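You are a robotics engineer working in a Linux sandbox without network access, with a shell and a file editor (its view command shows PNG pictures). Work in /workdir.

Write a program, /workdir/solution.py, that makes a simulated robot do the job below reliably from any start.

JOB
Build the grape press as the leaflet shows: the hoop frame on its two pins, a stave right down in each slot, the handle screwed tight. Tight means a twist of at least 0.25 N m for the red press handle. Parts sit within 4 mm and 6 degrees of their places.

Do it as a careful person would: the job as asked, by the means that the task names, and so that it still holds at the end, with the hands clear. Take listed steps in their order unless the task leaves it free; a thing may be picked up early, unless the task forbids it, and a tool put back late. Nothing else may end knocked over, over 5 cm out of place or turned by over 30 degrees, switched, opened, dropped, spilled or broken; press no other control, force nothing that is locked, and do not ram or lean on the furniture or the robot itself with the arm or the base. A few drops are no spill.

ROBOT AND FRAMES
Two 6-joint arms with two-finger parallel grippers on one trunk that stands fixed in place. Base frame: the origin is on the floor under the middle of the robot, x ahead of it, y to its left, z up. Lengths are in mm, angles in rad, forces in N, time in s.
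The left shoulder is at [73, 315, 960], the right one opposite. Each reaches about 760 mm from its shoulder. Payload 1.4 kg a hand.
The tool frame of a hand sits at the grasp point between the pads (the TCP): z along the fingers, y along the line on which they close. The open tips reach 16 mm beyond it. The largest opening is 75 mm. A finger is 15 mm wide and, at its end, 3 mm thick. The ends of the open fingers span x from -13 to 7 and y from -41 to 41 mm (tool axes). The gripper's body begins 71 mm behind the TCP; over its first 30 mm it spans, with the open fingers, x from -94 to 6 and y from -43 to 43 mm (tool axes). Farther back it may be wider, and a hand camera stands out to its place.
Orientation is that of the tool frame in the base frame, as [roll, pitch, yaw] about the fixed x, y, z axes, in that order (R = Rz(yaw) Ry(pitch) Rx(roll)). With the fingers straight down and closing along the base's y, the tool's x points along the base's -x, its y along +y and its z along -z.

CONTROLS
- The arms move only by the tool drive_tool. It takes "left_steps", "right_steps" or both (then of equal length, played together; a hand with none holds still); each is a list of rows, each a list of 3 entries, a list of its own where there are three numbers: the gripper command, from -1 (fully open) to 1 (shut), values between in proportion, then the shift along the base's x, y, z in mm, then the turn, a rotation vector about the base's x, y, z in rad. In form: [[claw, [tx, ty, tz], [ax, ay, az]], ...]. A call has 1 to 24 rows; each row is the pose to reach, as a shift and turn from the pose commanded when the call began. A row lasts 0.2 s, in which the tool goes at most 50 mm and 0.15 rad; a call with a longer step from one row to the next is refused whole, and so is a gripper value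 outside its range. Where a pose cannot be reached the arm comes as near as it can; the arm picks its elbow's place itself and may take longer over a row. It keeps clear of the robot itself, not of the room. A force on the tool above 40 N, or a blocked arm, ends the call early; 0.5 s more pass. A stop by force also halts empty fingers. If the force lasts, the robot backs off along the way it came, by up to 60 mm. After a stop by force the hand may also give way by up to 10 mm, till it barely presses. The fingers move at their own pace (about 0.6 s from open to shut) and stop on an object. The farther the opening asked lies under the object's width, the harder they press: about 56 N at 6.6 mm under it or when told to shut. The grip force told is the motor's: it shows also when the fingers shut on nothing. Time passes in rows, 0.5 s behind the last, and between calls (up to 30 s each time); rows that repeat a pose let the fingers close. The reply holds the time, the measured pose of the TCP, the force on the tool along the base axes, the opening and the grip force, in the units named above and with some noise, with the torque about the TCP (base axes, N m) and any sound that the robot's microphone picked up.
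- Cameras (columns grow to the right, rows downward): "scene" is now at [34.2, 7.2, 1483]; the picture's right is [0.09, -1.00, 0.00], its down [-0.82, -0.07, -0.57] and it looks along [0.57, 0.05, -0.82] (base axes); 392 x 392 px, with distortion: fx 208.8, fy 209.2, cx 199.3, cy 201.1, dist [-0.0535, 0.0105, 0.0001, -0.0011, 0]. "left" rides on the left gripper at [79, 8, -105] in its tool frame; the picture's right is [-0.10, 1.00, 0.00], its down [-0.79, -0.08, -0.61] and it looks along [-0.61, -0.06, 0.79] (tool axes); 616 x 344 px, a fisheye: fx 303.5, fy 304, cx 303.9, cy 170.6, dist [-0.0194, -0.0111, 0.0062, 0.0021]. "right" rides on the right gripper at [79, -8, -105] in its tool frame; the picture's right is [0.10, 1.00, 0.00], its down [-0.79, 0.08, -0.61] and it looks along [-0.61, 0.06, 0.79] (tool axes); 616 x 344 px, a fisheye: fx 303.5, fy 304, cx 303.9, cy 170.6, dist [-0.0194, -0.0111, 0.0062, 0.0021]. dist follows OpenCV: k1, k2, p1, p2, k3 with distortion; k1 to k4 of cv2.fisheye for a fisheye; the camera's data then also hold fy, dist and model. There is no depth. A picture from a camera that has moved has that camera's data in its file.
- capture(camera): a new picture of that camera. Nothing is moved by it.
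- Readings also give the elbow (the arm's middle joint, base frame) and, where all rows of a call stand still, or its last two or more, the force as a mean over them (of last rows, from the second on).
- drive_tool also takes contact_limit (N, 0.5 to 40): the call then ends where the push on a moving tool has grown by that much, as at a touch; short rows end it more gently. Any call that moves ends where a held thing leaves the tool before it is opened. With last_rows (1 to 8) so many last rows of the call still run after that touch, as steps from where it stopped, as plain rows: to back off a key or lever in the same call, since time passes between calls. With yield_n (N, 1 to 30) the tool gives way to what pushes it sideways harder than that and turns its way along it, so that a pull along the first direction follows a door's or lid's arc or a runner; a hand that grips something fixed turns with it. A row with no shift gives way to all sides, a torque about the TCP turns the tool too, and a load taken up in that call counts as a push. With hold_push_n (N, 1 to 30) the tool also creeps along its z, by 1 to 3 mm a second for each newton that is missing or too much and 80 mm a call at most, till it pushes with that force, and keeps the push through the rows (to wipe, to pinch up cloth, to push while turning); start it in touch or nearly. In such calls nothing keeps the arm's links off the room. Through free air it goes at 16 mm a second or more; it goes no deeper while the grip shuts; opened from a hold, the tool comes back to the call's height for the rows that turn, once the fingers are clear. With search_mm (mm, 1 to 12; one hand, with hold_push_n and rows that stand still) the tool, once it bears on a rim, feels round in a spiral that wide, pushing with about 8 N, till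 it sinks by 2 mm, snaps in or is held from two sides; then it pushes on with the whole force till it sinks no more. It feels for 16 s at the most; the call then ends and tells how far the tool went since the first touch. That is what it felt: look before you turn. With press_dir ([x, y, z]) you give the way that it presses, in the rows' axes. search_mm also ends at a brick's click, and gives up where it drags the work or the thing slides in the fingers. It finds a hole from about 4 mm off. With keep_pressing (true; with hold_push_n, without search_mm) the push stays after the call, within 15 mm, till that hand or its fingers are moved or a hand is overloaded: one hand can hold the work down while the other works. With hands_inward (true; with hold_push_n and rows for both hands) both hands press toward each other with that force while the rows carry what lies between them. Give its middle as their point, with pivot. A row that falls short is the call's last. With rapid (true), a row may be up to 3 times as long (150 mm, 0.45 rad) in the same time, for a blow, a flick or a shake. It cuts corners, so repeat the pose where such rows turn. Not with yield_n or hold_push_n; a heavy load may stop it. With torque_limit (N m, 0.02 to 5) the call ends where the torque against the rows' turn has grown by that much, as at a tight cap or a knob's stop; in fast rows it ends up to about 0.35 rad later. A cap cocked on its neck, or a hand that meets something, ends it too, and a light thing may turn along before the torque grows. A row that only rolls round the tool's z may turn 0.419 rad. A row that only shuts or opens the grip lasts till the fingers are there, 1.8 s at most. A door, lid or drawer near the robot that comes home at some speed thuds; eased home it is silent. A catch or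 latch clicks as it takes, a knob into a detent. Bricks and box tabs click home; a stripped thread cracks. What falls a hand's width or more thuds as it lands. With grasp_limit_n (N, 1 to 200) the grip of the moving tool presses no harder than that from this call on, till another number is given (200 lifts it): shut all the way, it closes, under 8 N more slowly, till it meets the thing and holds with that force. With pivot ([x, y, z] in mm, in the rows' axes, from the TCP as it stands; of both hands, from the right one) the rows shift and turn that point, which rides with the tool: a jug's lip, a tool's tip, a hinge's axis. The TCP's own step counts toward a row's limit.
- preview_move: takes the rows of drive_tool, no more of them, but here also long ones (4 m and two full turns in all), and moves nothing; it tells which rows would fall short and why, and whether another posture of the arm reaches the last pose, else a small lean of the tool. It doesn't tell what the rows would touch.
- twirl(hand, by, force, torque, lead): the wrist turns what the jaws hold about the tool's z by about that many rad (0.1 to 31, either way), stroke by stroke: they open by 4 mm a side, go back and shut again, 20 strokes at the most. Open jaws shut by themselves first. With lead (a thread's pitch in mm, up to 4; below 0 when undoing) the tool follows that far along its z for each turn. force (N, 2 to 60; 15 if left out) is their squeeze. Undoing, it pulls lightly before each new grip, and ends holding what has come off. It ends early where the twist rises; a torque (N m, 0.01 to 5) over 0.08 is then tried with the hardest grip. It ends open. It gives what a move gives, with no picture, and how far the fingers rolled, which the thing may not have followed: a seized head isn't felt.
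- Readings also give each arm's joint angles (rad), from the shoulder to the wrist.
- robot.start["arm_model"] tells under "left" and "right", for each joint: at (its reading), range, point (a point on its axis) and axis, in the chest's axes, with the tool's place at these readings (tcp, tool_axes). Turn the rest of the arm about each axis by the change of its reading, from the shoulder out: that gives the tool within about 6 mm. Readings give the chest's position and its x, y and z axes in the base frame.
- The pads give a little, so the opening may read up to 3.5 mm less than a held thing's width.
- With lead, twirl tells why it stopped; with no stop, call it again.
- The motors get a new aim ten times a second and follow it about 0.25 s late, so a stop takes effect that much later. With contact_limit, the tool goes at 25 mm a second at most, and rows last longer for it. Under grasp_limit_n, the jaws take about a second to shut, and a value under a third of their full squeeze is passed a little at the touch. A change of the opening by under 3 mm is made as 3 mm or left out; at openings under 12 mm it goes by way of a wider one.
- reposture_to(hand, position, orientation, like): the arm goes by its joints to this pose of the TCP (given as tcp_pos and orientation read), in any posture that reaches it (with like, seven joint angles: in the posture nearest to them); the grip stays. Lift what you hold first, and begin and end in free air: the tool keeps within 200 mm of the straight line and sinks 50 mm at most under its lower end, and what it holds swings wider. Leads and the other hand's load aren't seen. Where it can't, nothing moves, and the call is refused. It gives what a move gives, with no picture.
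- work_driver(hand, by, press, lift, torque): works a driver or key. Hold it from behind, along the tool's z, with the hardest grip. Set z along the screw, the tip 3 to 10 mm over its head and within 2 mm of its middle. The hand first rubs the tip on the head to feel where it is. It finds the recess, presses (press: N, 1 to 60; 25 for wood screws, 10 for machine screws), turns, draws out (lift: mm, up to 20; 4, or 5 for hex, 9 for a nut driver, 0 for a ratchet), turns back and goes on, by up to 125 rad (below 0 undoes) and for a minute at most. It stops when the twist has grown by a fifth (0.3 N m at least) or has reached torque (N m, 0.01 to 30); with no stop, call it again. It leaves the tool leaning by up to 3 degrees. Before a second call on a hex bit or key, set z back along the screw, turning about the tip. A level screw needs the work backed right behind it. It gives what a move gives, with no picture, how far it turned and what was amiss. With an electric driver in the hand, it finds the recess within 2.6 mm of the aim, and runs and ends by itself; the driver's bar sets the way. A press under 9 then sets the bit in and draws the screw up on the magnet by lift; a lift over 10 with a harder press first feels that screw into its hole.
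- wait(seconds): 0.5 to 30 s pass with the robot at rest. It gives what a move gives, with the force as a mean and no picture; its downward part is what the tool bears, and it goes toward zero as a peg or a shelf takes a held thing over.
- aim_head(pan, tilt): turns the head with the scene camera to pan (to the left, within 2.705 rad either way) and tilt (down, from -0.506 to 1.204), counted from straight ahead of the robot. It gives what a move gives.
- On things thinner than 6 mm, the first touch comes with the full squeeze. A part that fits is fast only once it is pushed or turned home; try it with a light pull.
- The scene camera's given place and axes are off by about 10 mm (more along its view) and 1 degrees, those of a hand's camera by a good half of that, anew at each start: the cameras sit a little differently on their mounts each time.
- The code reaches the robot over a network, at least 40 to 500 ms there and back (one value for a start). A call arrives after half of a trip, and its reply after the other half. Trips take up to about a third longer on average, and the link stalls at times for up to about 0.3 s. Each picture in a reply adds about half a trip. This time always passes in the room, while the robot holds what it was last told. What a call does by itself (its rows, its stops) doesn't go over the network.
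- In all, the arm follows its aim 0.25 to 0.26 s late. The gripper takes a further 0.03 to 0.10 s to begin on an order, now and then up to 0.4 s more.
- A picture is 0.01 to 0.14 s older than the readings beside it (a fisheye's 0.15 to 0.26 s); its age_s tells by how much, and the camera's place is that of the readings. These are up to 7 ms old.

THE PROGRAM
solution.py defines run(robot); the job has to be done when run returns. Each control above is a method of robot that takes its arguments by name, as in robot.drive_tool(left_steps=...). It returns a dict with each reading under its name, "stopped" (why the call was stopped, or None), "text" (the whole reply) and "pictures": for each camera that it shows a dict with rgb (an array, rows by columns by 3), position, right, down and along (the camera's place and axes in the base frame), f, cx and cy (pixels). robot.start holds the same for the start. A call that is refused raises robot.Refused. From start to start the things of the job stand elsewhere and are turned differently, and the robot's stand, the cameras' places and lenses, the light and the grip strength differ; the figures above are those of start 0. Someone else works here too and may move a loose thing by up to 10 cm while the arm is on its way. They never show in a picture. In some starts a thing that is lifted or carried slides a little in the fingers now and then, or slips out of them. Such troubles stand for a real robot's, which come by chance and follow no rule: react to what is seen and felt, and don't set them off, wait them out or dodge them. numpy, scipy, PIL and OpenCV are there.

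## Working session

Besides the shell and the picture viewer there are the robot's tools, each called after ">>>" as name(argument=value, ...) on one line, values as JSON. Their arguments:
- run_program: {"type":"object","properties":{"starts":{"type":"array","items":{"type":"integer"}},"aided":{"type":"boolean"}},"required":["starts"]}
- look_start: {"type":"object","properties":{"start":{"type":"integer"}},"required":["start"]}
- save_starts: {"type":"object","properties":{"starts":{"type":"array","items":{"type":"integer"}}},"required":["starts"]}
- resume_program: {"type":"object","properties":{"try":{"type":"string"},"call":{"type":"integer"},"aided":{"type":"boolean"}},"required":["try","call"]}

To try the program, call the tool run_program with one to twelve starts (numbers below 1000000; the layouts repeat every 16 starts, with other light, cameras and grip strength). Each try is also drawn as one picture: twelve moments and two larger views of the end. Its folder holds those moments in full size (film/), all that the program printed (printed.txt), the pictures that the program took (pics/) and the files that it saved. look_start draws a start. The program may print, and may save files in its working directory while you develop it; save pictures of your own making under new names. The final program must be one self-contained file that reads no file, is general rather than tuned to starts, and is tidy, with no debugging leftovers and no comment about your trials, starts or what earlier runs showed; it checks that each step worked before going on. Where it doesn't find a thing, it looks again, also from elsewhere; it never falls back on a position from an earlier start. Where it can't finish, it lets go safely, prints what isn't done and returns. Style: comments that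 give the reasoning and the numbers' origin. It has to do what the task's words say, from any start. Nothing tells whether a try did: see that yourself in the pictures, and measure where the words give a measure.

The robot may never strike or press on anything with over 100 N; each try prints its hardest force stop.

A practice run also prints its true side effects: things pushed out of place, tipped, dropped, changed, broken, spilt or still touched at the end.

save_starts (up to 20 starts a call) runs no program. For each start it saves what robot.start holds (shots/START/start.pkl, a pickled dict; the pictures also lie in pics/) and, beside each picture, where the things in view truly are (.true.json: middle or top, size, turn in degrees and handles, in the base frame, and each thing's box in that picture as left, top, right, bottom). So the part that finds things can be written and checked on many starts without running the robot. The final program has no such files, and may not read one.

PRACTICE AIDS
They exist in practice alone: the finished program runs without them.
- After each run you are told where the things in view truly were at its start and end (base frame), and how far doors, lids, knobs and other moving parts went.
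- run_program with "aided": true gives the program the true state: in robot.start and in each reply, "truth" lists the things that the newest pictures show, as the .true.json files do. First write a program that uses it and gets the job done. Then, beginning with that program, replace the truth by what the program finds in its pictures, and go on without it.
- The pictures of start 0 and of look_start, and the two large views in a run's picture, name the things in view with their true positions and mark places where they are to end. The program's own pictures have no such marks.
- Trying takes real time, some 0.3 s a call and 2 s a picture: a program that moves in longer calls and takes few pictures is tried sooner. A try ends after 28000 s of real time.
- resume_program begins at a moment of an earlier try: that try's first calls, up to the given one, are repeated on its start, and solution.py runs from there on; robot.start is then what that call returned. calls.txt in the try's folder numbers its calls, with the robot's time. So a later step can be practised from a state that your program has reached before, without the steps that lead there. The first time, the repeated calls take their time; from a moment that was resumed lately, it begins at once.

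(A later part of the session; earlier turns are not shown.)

```bash
cd /workdir && cat src/f_plan.py src/g_hands.py
```

```text
# ----------------------------------------------------------------------------------------------
# Choosing a grip
# ----------------------------------------------------------------------------------------------

# A way to hold a part: the fingers' heading and the pinched spot in the part's frame, the height of the
# fingertips' lowest corner, the part's width there, and the opening with which to come and go.
Hold = namedtuple('Hold', 'heading x y tips width opening')
HOLDS = {'strainer': [Hold(0.0, 0.0, 0.0, 7.0, 31.6, 50.0)],
         'board': [Hold(0.0, 0.0, 0.0, 18.5, 40.0, 58.0)],
         'block': [Hold(0.0, x, 0.0, 5.0, 34.0, 48.0) for x in (0.0, -24.0)],
         'collar': [Hold(0.0, 0.0, 0.0, 8.0, 36.8, 56.0)],
         'handle': [Hold(heading, 0.0, 0.0, 7.0, 31.0, 47.0) for heading in (0.0, -0.45, 0.45)],
         'stave': [Hold(0.0, 0.0, 0.0, 98.0, STAVE_THICKNESS, 20.0), Hold(np.pi / 2, 0.0, 0.0, 98.0, STAVE_WIDTH, 35.0)],
         # The frame is taken by a side of its upper hoop, but not where a post thickens it.
         'frame': [Hold(angle + way * np.pi / 2, *(SLOT_AT * toward(angle)[:2]), 63.0, 16.0, 28.0)
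                   for angle in np.radians([30, 60, 120, 150]) for way in (-1, 1)]}
ANY_WAY, BOTH_WAYS = yaws(12, 360), yaws(180, 360)
ALIKE = {'strainer': ANY_WAY, 'board': ANY_WAY, 'collar': ANY_WAY,  # the turns that leave a part looking the same
         'block': BOTH_WAYS, 'handle': BOTH_WAYS, 'stave': BOTH_WAYS, 'frame': BOTH_WAYS}
TILTS = np.radians([0, 10, 18, 25, 31, 37, 42, 47, 52, 57])

# A part's place: its pose on a parent (None for the table); the height over it at which the part is still in
# free air; the greatest height from which it may be let go; and the turns that are equally right.
Place = namedtuple('Place', 'parent local entry slack turns')
Grip = namedtuple('Grip', 'arm hold G turn place_turn')  # G is the tool's pose in the part's frame


def spun(T, yaw):
    return T @ upright(0.0, 0.0, 0.0, yaw)


def pose_of(place):
    return place.local if place.parent is None else place.parent.T @ place.local


def tool_on(hold, tilt):
    R = tool_axes(hold.heading, tilt)
    corners = (np.array([[7.0, 0.0, 16.0], [-6.8, 0.0, 16.0]]) - PINCH) @ R.T
    return pose(R, [hold.x, hold.y, hold.tips - corners[:, 2].min()] - R @ PINCH)


def awkwardness(arm, poses):
    """How badly the worst of the poses suits the arm; infinite if one is out of reach."""
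    worst = 0.0
    for T in poses:
        if leeway(joints_for(arm.side, T)) < -0.25:
            return np.inf
        q = arm.solve(T, 2)
        if leeway(q) < 0.02:
            return np.inf
        worst = max(worst, 1.2 * ramp(leeway(q), 0.4, 0.0) ** 2 + 0.25 * q[4] ** 2 + 0.08 * q[5] ** 2)
    return worst


def best_turn(room, T, turns, G, lifts, opening):
    """Of the equivalent turns, the one at which the hand does best at all the lifts over the pose: (cost, turn)."""
    options = []
    for turn in turns:
        poses = [shifted(spun(T, turn) @ G, lift * UP) for lift in lifts]
        options.append((awkwardness(room.arm, poses), turn, poses))
    best = (np.inf, 0.0)
    for cost, turn, poses in sorted(options, key=lambda option: option[0]):
        if cost < best[0]:
            gap = min(room.gap(T, opening) for T in poses)
            if gap > 1.0:
                best = min(best, (cost + 0.8 * ramp(gap, 6.0, 1.0), turn))
    return best


def choose_grip(world, arms, part, place, where=None):
    """The best Grip for taking the part (at where, if not where it is) and for putting it in its place; or None.
    Without a place, taking it is enough."""
    best, least = None, np.inf
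    for arm in arms:
        room = Room(world, arm, ignore=[part, *world.arms])  # the other arm will have made way
        for tilt, hold in itertools.product(TILTS, HOLDS[part.kind]):
            # Leaning fingers reach farther, but their camera sees less of what is under them. A little lean is best.
            G, cost = tool_on(hold, tilt), 1.5 * (tilt - 0.2) ** 2 + 0.01 * abs(hold.x) * (part.kind == 'block')
            turn = place_turn = 0.0
            if cost < least:
                more, turn = best_turn(room, part.T if where is None else where, ALIKE[part.kind], G, (0.0, 25.0, 55.0), hold.opening)
                cost += more
            if cost < least and place is not None:
                lifts = (place.slack, (place.slack + place.entry) / 2, place.entry)
                more, place_turn = best_turn(room, pose_of(place), place.turns, G, lifts, hold.opening)
                cost += more
            if cost < least:
                best, least = Grip(arm, hold, G, turn, place_turn), cost
    return best


# ----------------------------------------------------------------------------------------------
# Handling the parts
# ----------------------------------------------------------------------------------------------

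class Hands:
    """Moving about, looking, taking and putting. One arm works at a time; the other waits aside."""

    def __init__(self, robot):
        self.world = World(robot)
        self.arms, self.parked = self.world.arms, set()

    def nearest_arm(self, point):
        return min(self.arms, key=lambda arm: np.linalg.norm((point - arm.axis)[:2]))

    def park(self, arm):
        """Folds the arm to its own side, out of the head camera's view of the job."""
        if arm not in self.parked:
            side = np.sign(arm.axis[1])
            azimuth = side * max(1.25, 1.3 + side * self.world.ahead)
            goal = joints_for(arm.side, pose(tool_axes(azimuth, 0.0), arm.axis + 230.0 * toward(azimuth) + 1020.0 * UP))
            arm.follow(Room(self.world, arm).route(goal, arm.width, pace=45.0))
            self.parked.add(arm)

    def travel(self, arm, T, opening=None, rounds=1):
        for other in self.arms:
            if other is not arm:
                self.park(other)
        self.parked.discard(arm)
        path = Room(self.world, arm).route(arm.solve(T), max(arm.width, opening or 0.0))
        if opening is not None:
            arm.aim_grip(opening)
        arm.settle(T, path, rounds)

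    def viewpoints(self, arm, target, distances=(330.0, 280.0, 400.0)):
        """Poses, the best first, from which the arm's camera sees the target between or under the fingers."""
        room, options = Room(self.world, arm), []
        for far, swing, tilt in itertools.product(distances, (0.0, -0.4, 0.4, -0.8, 0.8), (0.0, 0.2, 0.4, 0.55)):
            R = tool_axes(bearing(target - arm.axis) + swing, tilt)
            T = pose(R, target - R @ (CAMERA + far * unit([-0.4, 0.0, 0.9])))
            cost = awkwardness(arm, [T]) + 0.3 * tilt + 0.004 * abs(far - distances[0])
            if cost < np.inf and np.linalg.norm((T[:3, 3] - arm.axis)[:2]) > 230.0 and room.gap(T, OPEN) >= room.AMPLE:
                options.append((cost, swing, T))
        options.sort(key=lambda option: option[0])
        swings = [swing for _, swing, _ in options]
        return [T for k, (_, swing, T) in enumerate(options) if swing not in swings[:k]]

    def inspect(self, arm, target, distances=(330.0, 280.0, 400.0)):
        """Goes to one viewpoint after the other, for as long as the caller wants more."""
        for T in self.viewpoints(arm, target, distances):
            self.travel(arm, T, OPEN)
            yield T

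    def survey(self):
        """Finds all parts with the head's camera, and sets each arm's camera right against them."""
        world = self.world
        for arm in self.arms:
            arm.resync()
        for arm in self.arms:
            self.park(arm)
        view = world.capture()
        world.find_table(view)
        world.discover(view)
        if not world.all('base'):
            raise Setback('the base is not to be seen')
        for arm in self.arms:
            for _ in self.inspect(arm, world.one('base').at + 40.0 * UP, (380.0, 450.0, 520.0)):
                view, seen = world.look(arm)
                if world.one('base') in seen:
                    world.discover(view)
                    break

    def sight(self, arm, part):
        """Looks at a part that is about to be taken. Returns how far it is from where it was thought to be."""
        was = inv(arm.T) @ part.T
        self.world.filter.widen(part, doubt(1.0, 0.0, 0.0, 1.0))
        if part not in self.world.look(arm, part)[1]:
            raise Setback(f'the {part.kind} is not where it was')
        return np.linalg.norm((inv(arm.T) @ part.T - was)[:3, 3])

    def take(self, part, place):
        """Takes the part with a grip that suits its place, and lifts it. Returns the Grip, or None if none suits."""
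        world = self.world
        for _ in range(4):
            grip = choose_grip(world, self.arms, part, place)
            if grip is None:
                return None
            arm, planned = grip.arm, part.T

            def tool(lift):
                return shifted(spun(part.T, grip.turn) @ grip.G, lift * UP)

            self.travel(arm, tool(55.0), grip.hold.opening)
            self.sight(arm, part)
            if np.linalg.norm(part.at - planned[:3, 3]) > 20.0:
                continue
            over = part.shape.box[1, 2] - grip.hold.tips + 9.0
            arm.settle(tool(over), arm.line(tool(over), 15.0), rounds=1)
            if self.sight(arm, part) < 10.0:
                break
        else:
            raise Setback(f'the {part.kind} does not stay put')
        arm.settle(tool(over))
        if arm.slide(-over * UP, 9.0, insist=2.0)[2] < -6.0:
            arm.slide(over * UP)
            raise Setback(f'the fingers came down on the {part.kind}')
        arm.open_to(0.0)
        if not -5.0 < arm.width - grip.hold.width < 3.0:
            arm.open_to(grip.hold.opening)
            arm.slide(over * UP)
            raise Setback(f'the fingers missed the {part.kind}')
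        # The pads centre and square the part; along them it stays as it stood.
        slip = step_between(np.eye(4), inv(arm.T) @ spun(part.T, grip.turn) @ grip.G) * [1, 0, 1, 0, 1, 0]
        held = moved(np.eye(4), slip) @ inv(grip.G)
        world.put(part, arm.T @ held, arm, carried(np.diag([1.0, 0.4, 1.0, 0.01, 0.025, 0.01]) ** 2, held[:3, 3] - PINCH))
        arm.load = part
        arm.slide(55.0 * UP)
        self.check_load(arm)
        return grip

    def check_load(self, arm):
        """Looks, and measures how the load sits in the fingers. Returns what was seen."""
        part = arm.load
        seen = self.world.look(arm, part)[1]
        if part not in seen:
            raise Setback(f'the {part.kind} is not in the fingers as it was')
        return seen

    def bring_over(self, grip, place, lift):
        """Holds the load truly at the lift over its place."""
        arm = grip.arm
        for _ in range(3):
            before = self.tool_over(grip, place, lift)
            self.check_load(arm)
            T = self.tool_over(grip, place, lift)
            far = np.linalg.norm(step_between(arm.T, T) * [1, 1, 1, 100, 100, 100])
            arm.settle(T, arm.line(T, 12.0) if far > 8.0 else ())
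            if far < 4.0:
                break

    @staticmethod
    def tool_over(grip, place, lift):
        return shifted(spun(pose_of(place), grip.place_turn), lift * UP) @ inv(grip.arm.load.local)

    def put(self, grip, place):
        """Lowers the load into its place as far as the hand has room, and lets go."""
        world, arm, part = self.world, grip.arm, grip.arm.load
        self.travel(arm, self.tool_over(grip, place, place.entry))
        self.bring_over(grip, place, place.entry)
        room = Room(world, arm)
        lifts = [lift for lift in np.arange(place.slack, -0.1, -2.0)
                 if min(room.gap(self.tool_over(grip, place, lift - down), grip.hold.opening) for down in (0.0, -4.0)) > 2.5]
        release = min(lifts, default=place.slack)
        for k in range(5):
            if arm.slide(-26.0 * UP, 6.0)[2] > -8.0:
                break
            arm.slide(26.0 * UP)
            self.bring_over(grip, place, place.entry)
        else:
            raise Setback(f'the {part.kind} does not go in')
        short = arm.slide((release + 26.0 - place.entry) * UP, 10.0)
        print('release', release, 'short', short)
        self.let_go(grip, place)

    def let_go(self, grip, place):
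        world, arm, part = self.world, grip.arm, grip.arm.load
        above = self.tool_over(grip, place, place.entry)
        arm.load = None
        arm.follow([arm.aim])
        arm.open_to(grip.hold.opening)
        world.put(part, spun(pose_of(place), grip.place_turn), place.parent, doubt(0.6, 0.5, 0.5, 3.0))
        arm.follow(arm.line(above, 18.0))
```

```bash
cd /workdir && cat src/h_job.py dev/hooks.py dev/b.sh dev/off.py; cat /tmp/exp1.py /tmp/exp2.py /tmp/exp3.py
```

```text
# ----------------------------------------------------------------------------------------------
# The job
# ----------------------------------------------------------------------------------------------

class Job(Hands):

    def on_spindle(self, z, yaw, turns):
        entry = SPINDLE_TOP + 10.0 - z
        return Place(self.world.one('base'), upright(0.0, 0.0, z, yaw), entry, min(66.0, entry - 30.0), turns)

    def deliver(self, part, place):
        grip = self.take(part, place)
        if grip is None:
            raise Setback('no grip')
        self.put(grip, place)

    def loose(self, kind):
        base = self.world.one('base')
        arm = self.nearest_arm(base.at)
        return sorted((part for part in self.world.all(kind) if part.parent is not base), key=lambda part: np.linalg.norm(part.at - arm.axis))

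    def stack(self, kind, z, yaw=0.0):
        self.deliver(self.loose(kind)[0], self.on_spindle(z, yaw, ALIKE[kind]))

    def seat_frame(self):
        world = self.world
        frame = world.one('frame')
        arm = self.nearest_arm(frame.at)
        for _ in self.inspect(arm, frame.at + 30.0 * UP):
            if world.find_lugs(world.look(arm)[0], frame):
                break
        self.deliver(frame, Place(world.one('base'), upright(0.0, 0.0, PAN_FLOOR), 157.0, 0.0, BOTH_WAYS))

    def set_stave(self, slot):
        angle = slot * np.pi / 6
        place = Place(self.world.one('base'), upright(*(SLOT_AT * toward(angle))[:2], PAN_FLOOR, angle + np.pi / 2), FRAME_TOP + 9.0, 36.0, BOTH_WAYS)
        self.deliver(self.loose('stave')[0], place)

    def steps(self):
        return ([('survey', self.survey, ()), ('strainer', self.stack, ('strainer', 34.0)), ('board', self.stack, ('board', 56.0))]
                + [(f'block {k + 1}', self.stack, ('block', 86.0 + 18.0 * k, k * np.pi / 2)) for k in range(3)]
                + [('frame', self.seat_frame, ())] + [(f'stave {k + 1}', self.set_stave, (k,)) for k in range(12)]
                + [('collar', self.stack, ('collar', 140.0))])


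def run(robot):
    job = Job(robot)
    for name, step, arguments in job.steps():
        step(*arguments)


# ================= development hooks (not part of the final program) =================
import pickle, time, os, sys, traceback, io
np.set_printoptions(precision=1, suppress=True, linewidth=200)
DEV = dict(fits=[], n=0, robot=None, calls=0, truth=None, clock=0.0, log=open('log.txt', 'w'))
def say(*a):
    print('%6.1f c%d' % (DEV['clock'], DEV['calls']), *a, file=DEV['log'], flush=True)
_print = print
def print(*a, **k):
    if 'file' not in k: say('PRINT', *a)
    _print(*a, **k)
class Spy:
    def __init__(s, robot): s.r = robot; s.start = robot.start; s.Refused = robot.Refused
    def __getattr__(s, name):
        f = getattr(s.r, name)
        def g(**k):
            r = f(**k); DEV['calls'] += 1; DEV['clock'] = r.get('clock', DEV['clock']); DEV['reply'] = r if 'left_force' in r else DEV.get('reply')
            if r.get('truth'): DEV['truth'] = r['truth']
            if name == 'capture':
                pic = dict(r['pictures'][k['camera']]); DEV['pic'] = pic
            if r.get('stopped') or 'sound' in r or 'heard' in r.get('text', ''): say('REPLY', name, r.get('stopped'), {k: v for k, v in r.items() if 'sound' in k or 'heard' in k}, [l for l in r['text'].split('\n') if 'heard' in l or 'sound' in l])
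            return r
        return g
def dev_draw(view, bodies, screens, s=2):
    im = cv2.resize(view.rgb[:, :, ::-1], None, fx=s, fy=s, interpolation=cv2.INTER_CUBIC); im = (255 * (im / 255.) ** .75).astype(np.uint8)
    for b in bodies:
        P, _ = visible_edges(view, b, screens)
        for u in view.project(apply(b.T, P)): cv2.circle(im, (int(((u[0] + .5) * s - .5) * 16), int(((u[1] + .5) * s - .5) * 16)), 14, (0, 255, 0) if b.match > 0.45 else (255, 0, 255), -1, cv2.LINE_AA, 4)
    return np.ascontiguousarray(im[::-1, ::-1]) if view.fisheye else im
class Pick(pickle.Pickler):
    def persistent_id(s, o):
        if isinstance(o, Spy): return 'robot'
        if isinstance(o, Shape):
            return next(('shape ' + k for k, v in SHAPES.items() if v is o), 'hand')
        if isinstance(o, type) and globals().get(o.__name__) is o and o.__module__ == World.__module__: return 'class ' + o.__name__
        if isinstance(o, np.ndarray) and o.size > 100000: return 'none'
class Unpick(pickle.Unpickler):
    def persistent_load(s, k):
        if k == 'robot': return DEV['robot']
        if k == 'hand': return hand_shape(OPEN)
        if k == 'none': return None
        return SHAPES[k[6:]] if k.startswith('shape') else globals()[k[6:]]
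def dump(o, fn):
    with open(fn, 'wb') as f: Pick(f).dump(o)
_look, _measure, _settle, _slide, _choose, _open = World.look, World.measure, Arm.settle, Arm.slide, choose_grip, Arm.open_to
def look(self, arm, *singles, **k):
    DEV['n'] += 1; DEV['m'] = []
    view, seen = _look(self, arm, *singles, **k)
    os.makedirs('ov', exist_ok=True)
    cv2.imwrite('ov/%03d.jpg' % DEV['n'], dev_draw(view, self.bodies, self.screens()))
    say('look', DEV['n'], arm.side if arm else 'scene', ' '.join(DEV['m']))
    return view, seen
_try = World.try_fit
def try_fit(self, view, group):
    r = _try(self, view, group); DEV['fits'].append((r[0], sum(x.seen for x in group), [(x.seen, x.match) for x in group])); return r
World.try_fit = try_fit
def measure(self, view, group, *a, **k):
    DEV['fits'] = []; b = group[0]; T0 = inv(view.T) @ b.T; ok = _measure(self, view, group, *a, **k); s = step_between(view.T @ T0, b.T)
    f = DEV['fits']; wide = int(len(f) > 1 and f[1][0] > max(f[0][0], .4) + .06)
    for x, c in zip(group, f[wide][2]): x.seen, x.match = c
    DEV.setdefault('m', []).append('%s%s:%s%.2f/%d(%.1f,%.1f)' % ('' if ok else '!', b.kind[:4].replace('hand', b.kind[:5]), '%.2f>>' % f[0][0] if wide else '', f[wide][0], f[wide][1], np.linalg.norm(s[:3]), np.degrees(np.linalg.norm(s[3:]))))
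    return ok
def settle(self, T, *a, **k):
    c = DEV['calls']; _settle(self, T, *a, **k); s = step_between(self.T, T)
    say('  settle', self.side, DEV['calls'] - c, 'at', self.at, 'miss', s[:3], s[3:] * 1e3, 'lag', (self.aim - self.q) * 1e3)
def slide(self, by, *a, **k):
    r = _slide(self, by, *a, **k); say('  slide', np.array(by), 'short', r, 'F', DEV['reply'][self.side + '_force'], 'lag', (self.aim - self.q) * 1e3); return r
def open_to(self, w):
    _open(self, w); say('  grip', w, '->', self.width, 'at', self.at)
def choose_grip(world, arms, part, place, *a, **k):
    t = time.process_time(); g = _choose(world, arms, part, place, *a, **k)
    if g and not a and not k: say('grip', part.kind, g.arm.side, 'hold', np.array(g.hold), 'tilt %.0f' % np.degrees(np.arccos(-g.G[2, 2])), 'turns %.0f %.0f' % (np.degrees(g.turn), np.degrees(g.place_turn)), '%.1fs' % (time.process_time() - t))
    return g
World.look, World.measure, Arm.settle, Arm.slide, Arm.open_to = look, measure, settle, slide, open_to
def dev_start(robot, resume=None):
    DEV['robot'] = Spy(robot)
    if resume is None: return Job(DEV['robot']), 0
    with open(resume, 'rb') as f: job, k, DEV['calls'], DEV['n'] = Unpick(f).load()
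    job.world.note(robot.start)
    for a in job.arms: a.led = getattr(a, 'led', a.aim)
    return job, k
def dev_run(robot, resume=None, last=99, skip=(), then=None):
    job, first = dev_start(robot, resume)
    try:
        for k, (name, step, arguments) in enumerate(job.steps()):
            if first <= k <= last and k not in skip:
                dump((job, k, DEV['calls'], DEV['n']), 'ck%02d.pkl' % k); say('=====', k, name)
                (job.attempt(name, step, arguments) if hasattr(job, 'attempt') else step(*arguments))
        if last >= first: dump((job, min(last, k) + 1, DEV['calls'], DEV['n']), 'ck%02d.pkl' % (min(last, k) + 1)); say('===== end')
        if then: then(job)
    except Exception:
        say(traceback.format_exc()); _print(traceback.format_exc()[-200:]); dump((job, k, DEV['calls'], DEV['n']), 'fail.pkl')
#!/bin/bash
# dev build: dev/b.sh "args of dev_run" [extra code on stdin with -]
cd /workdir; { cat src/*.py dev/hooks.py; [ "$2" = "-" ] && cat; echo "def run(robot): dev_run(robot, $1)"; } > solution.py; python -c "import ast;ast.parse(open('/workdir/solution.py').read())"
# offline: from off import *; job,k = load('runs/018_start7/ck08.pkl')
import os, sys, glob, pickle
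os.chdir('/tmp')
_src = ''.join(open(f).read() for f in sorted(glob.glob('/workdir/src/*.py'))) + open('/workdir/dev/hooks.py').read()
exec(compile(_src, 'solution.py', 'exec'), globals())
print = _print
class Fake:
    start = {}; Refused = Exception
def load(fn):
    DEV['robot'] = Spy(Fake())
    with open('/workdir/' + fn, 'rb') as f: job, k, _, _ = Unpick(f).load()
    for a in job.arms: a.hand.shape = hand_shape(round(a.width * 2) / 2)
    return job, k
import json
def pic_of(f):
    d = json.load(open(f)); d['rgb'] = cv2.imread(f[:-4] + 'png')[:, :, ::-1]; return d
def view_at(job, f, mounts={}):
    """sets the arm to the picture's reading and returns the view"""
    w = job.world; name = f.split('_')[-1][:-5]; v = View(pic_of(f), w.teal.get(name))
    if name != 'scene':
        a = [a for a in job.arms if a.side == name][0]; s = 1 if name == 'left' else -1
        R = np.c_[[-0.10 * s, 1, 0], [-0.79, -0.08 * s, -0.61], [-0.61, -0.06 * s, 0.79]]; u, _, vt = np.linalg.svd(R)
        a.q = joints_for(name, v.given @ inv(mounts.get(name, pose(u @ vt, [79, 8 * s, -105])))); a.local = a.pose_at(a.q)
    v.place(w.eyes[name].T, w.eyes[name]); return v
def about(T, c, a): return upright(c[0], c[1], 0, a) @ upright(-c[0], -c[1], 0) @ T
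def hstate(job, arm, tag):
    w = job.world; h = w.one('handle'); b = w.one('base'); r = DEV['reply']
    L = inv(b.T) @ h.T
    say('H', tag, 'xyz', L[:3, 3], 'tilt', np.degrees(L[:2, 2]), 'yaw %.1f' % np.degrees(bearing(h.T[:3, 0])), 'lag', (arm.aim - arm.q) * 1e3, 'F', r[arm.side + '_force'], r[arm.side + '_wrist_torque'])
def exp(job):
    w = job.world; h = w.one('handle'); b = w.one('base')
    arm = job.nearest_arm(h.at)
    place = Place(b, upright(0, 0, 162.0, 0), 28.0, 10.0, ANY_WAY)
    grip = job.take(h, place); arm = grip.arm
    # most counterclockwise feasible turn
    room = Room(w, arm)
    ok = [t for t in grip.place_turn + np.radians(np.arange(-120, 121, 5)) if awkwardness(arm, [job.tool_over(grip._replace(place_turn=t), place, l) for l in (8, 28)]) < 0.75]
    say('range', np.degrees(np.array(ok)[[0, -1]] - grip.place_turn))
    grip = grip._replace(place_turn=ok[-1]); span = ok[-1] - ok[0]
    job.travel(arm, job.tool_over(grip, place, 28.0)); job.bring_over(grip, place, 28.0)
    hstate(job, arm, 'over')
    for k in range(4):
        arm.slide(-5 * UP, 5.0); hstate(job, arm, 'down')
    down = np.r_[0, 0, -3.0, 0, 0, 0]
    arm.follow([arm.aim], down); hstate(job, arm, 'push')
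    job.check_load(arm); hstate(job, arm, 'seen')
    T0 = shifted(arm.pose_at(arm.aim), (arm.at[2] - arm.pose_at(arm.aim)[2, 3]) * UP)
    n = int(span / 0.3)
    for k in range(n):
        arm.follow([arm.solve(about(T0, b.at, -a)) for a in 0.3 * k + np.array([.075, .15, .225, .3])], down); hstate(job, arm, 'turn %d' % k)
    job.check_load(arm); hstate(job, arm, 'seen')
    arm.load = None; arm.follow([arm.aim]); arm.open_to(50.0)
    w.put(h, h.T, b, doubt(1.5, 3, 3, 6))
    w.look(arm, h); hstate(job, arm, 'free')
    arm.slide(40 * UP); w.look(arm, h); hstate(job, arm, 'free')
    dump((job, 20, DEV['calls'], DEV['n']), 'h1.pkl'); say('===== h1')
def about(T, c, a): return upright(c[0], c[1], 0, a) @ upright(-c[0], -c[1], 0) @ T
def hstate(job, arm, tag):
    w = job.world; h = w.one('handle'); b = w.one('base'); r = DEV['reply']
    L = inv(b.T) @ h.T
    say('H', tag, 'xyz', L[:3, 3], 'tilt', np.degrees(L[:2, 2]), 'yaw %.1f' % np.degrees(bearing(h.T[:3, 0])), 'lag', (arm.aim - arm.q) * 1e3, 'F', r[arm.side + '_force'], r[arm.side + '_wrist_torque'])

def exp(job):
    w = job.world; h = w.one('handle'); b = w.one('base'); arm = job.arms[1]
    psi = bearing(b.at - arm.axis); tau = np.radians(40); R = tool_axes(psi, tau); P = np.array([-2.0, 0, 2.0])
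    def tip(a, z, r=42.0):
        return pose(R, b.at + r * toward(a) + (z + 16.0) * UP - R @ P)
    def corner(): return apply(arm.T, P) - b.at
    def push(a, F):
        f = F * toward(a - np.pi / 2); return np.r_[f - UP * np.tan(tau) * max(0, -f @ toward(psi)), 0, 0, 0]
    z = h.local[2, 3]; a = h.yaw + np.pi / 2
    arm.open_to(0.0)
    job.travel(arm, tip(a, z + 45)); arm.slide(-45 * UP)
    for k in range(64):
        path = []; ws = []
        for j in range(4):
            a -= np.pi / 16; z = max(162.0, z - 2.2 / 32); path.append(arm.solve(tip(a, z))); ws.append(push(a, 2.0))
        arm.follow(path, np.array(ws))
        c = corner(); lag = wrap(bearing(c) - a); r = DEV['reply']
        if k < 9 or lag > 0.2 or k % 8 == 0: say('C', k, 'phi %.0f lag %.0f r %.1f z %.1f' % (np.degrees(wrap(a - psi)), np.degrees(lag), np.hypot(*c[:2]), c[2] - z - 16), 'F', r['right_force'])
        if k % 8 == 7 or lag > 0.45:
            w.put(h, b.T @ upright(0, 0, z, bearing(c) - 0.35 - b.yaw), b, doubt(0.5, 2.5, 0.7, 12)); w.look(arm, h); hstate(job, arm, 'look'); z = h.local[2, 3]
        if lag > 0.45: break
    a = bearing(corner()); arm.follow([arm.solve(tip(a + x, z)) for x in (0, .2, .4)]); arm.slide(45 * UP); w.look(arm, h); hstate(job, arm, 'end')
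    dump((job, 20, DEV['calls'], DEV['n']), 'h2.pkl'); say('===== h2')
    rod = psi + (h.yaw - psi - 0.2) % np.pi + 0.2
    say('rod phi', np.degrees(rod - psi))
    job.travel(arm, tip(rod + 0.65, z + 45, 46)); arm.slide(-45 * UP); a = rod + 0.3
    for F in (2, 4, 5.5, 7, 8.5, 10):
        for j in range(2):
            f = F * toward(h.yaw - np.pi / 2 + np.pi * round((rod - h.yaw) / np.pi))
            arm.follow([arm.solve(tip(a, z, 46))] * 2, np.r_[f, 0, 0, 0]); c = corner(); a = bearing(c)
        say('T', F, 'angle %.1f r %.1f z %.1f' % (np.degrees(bearing(c)), np.hypot(*c[:2]), c[2] - z - 16), 'F', DEV['reply']['right_force'])
        w.filter.widen(h, doubt(0, .5, 0, 6)); w.look(arm, h); hstate(job, arm, 'look'); say('  base', b.at, np.degrees(b.yaw))
    a = bearing(corner()); arm.follow([arm.solve(tip(a + x, z)) for x in (0, .2, .4)]); arm.slide(40 * UP); w.look(arm, h); hstate(job, arm, 'end')
    dump((job, 20, DEV['calls'], DEV['n']), 'h3.pkl'); say('===== h3')
def about(T, c, a): return upright(c[0], c[1], 0, a) @ upright(-c[0], -c[1], 0) @ T
def hstate(job, arm, tag):
    w = job.world; h = w.one('handle'); b = w.one('base'); r = DEV['reply']
    L = inv(b.T) @ h.T
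    say('H', tag, 'xyz', L[:3, 3], 'tilt', np.degrees(L[:2, 2]), 'yaw %.1f' % np.degrees(bearing(h.T[:3, 0])), 'lag', (arm.aim - arm.q) * 1e3, 'F', r[arm.side + '_force'], r[arm.side + '_wrist_torque'])

def exp(job):
    w = job.world; h = w.one('handle'); b = w.one('base'); arm = job.arms[1]
    psi = bearing(b.at - arm.axis); tau = np.radians(40); R = tool_axes(psi, tau); P = np.array([-2.0, 0, 2.0])
    def tip(a, z, r=42.0):
        return pose(R, b.at + r * toward(a) + (z + 16.0) * UP - R @ P)
    def corner(): return apply(arm.T, P) - b.at
    def push(a, F):
        f = F * toward(a - np.pi / 2); return np.r_[f - UP * np.tan(tau) * max(0, -f @ toward(psi)), 0, 0, 0]
    z = 162.0
    rod = psi + (h.yaw - psi - 0.2) % np.pi + 0.2
    say('rod phi', np.degrees(rod - psi))
    job.travel(arm, tip(rod + 0.65, z + 45, 46)); arm.slide(-45 * UP); a = rod + 0.3
    for F in (3, 8, 10, 12, 14, 16):
        for j in range(2):
            f = F * toward(h.yaw - np.pi / 2 + np.pi * round((rod - h.yaw) / np.pi))
            arm.follow([arm.solve(tip(a, z, min(46, np.hypot(*corner()[:2]) + 2)))] * 2, np.r_[f, 0, 0, 0]); c = corner(); a = bearing(c)
        say('T', F, 'angle %.1f r %.1f z %.1f' % (np.degrees(bearing(c)), np.hypot(*c[:2]), c[2] - z - 16), 'F', DEV['reply']['right_force'])
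        w.filter.widen(h, doubt(0, .5, 0, 6)); w.look(arm, h); hstate(job, arm, 'look'); say('  base', b.at, np.degrees(b.yaw))
    a = bearing(corner()); arm.follow([arm.solve(tip(a + x, z)) for x in (0, .2, .4)]); arm.slide(40 * UP); w.look(arm, h); hstate(job, arm, 'end')
    dump((job, 20, DEV['calls'], DEV['n']), 'h4.pkl'); say('===== h3')
```

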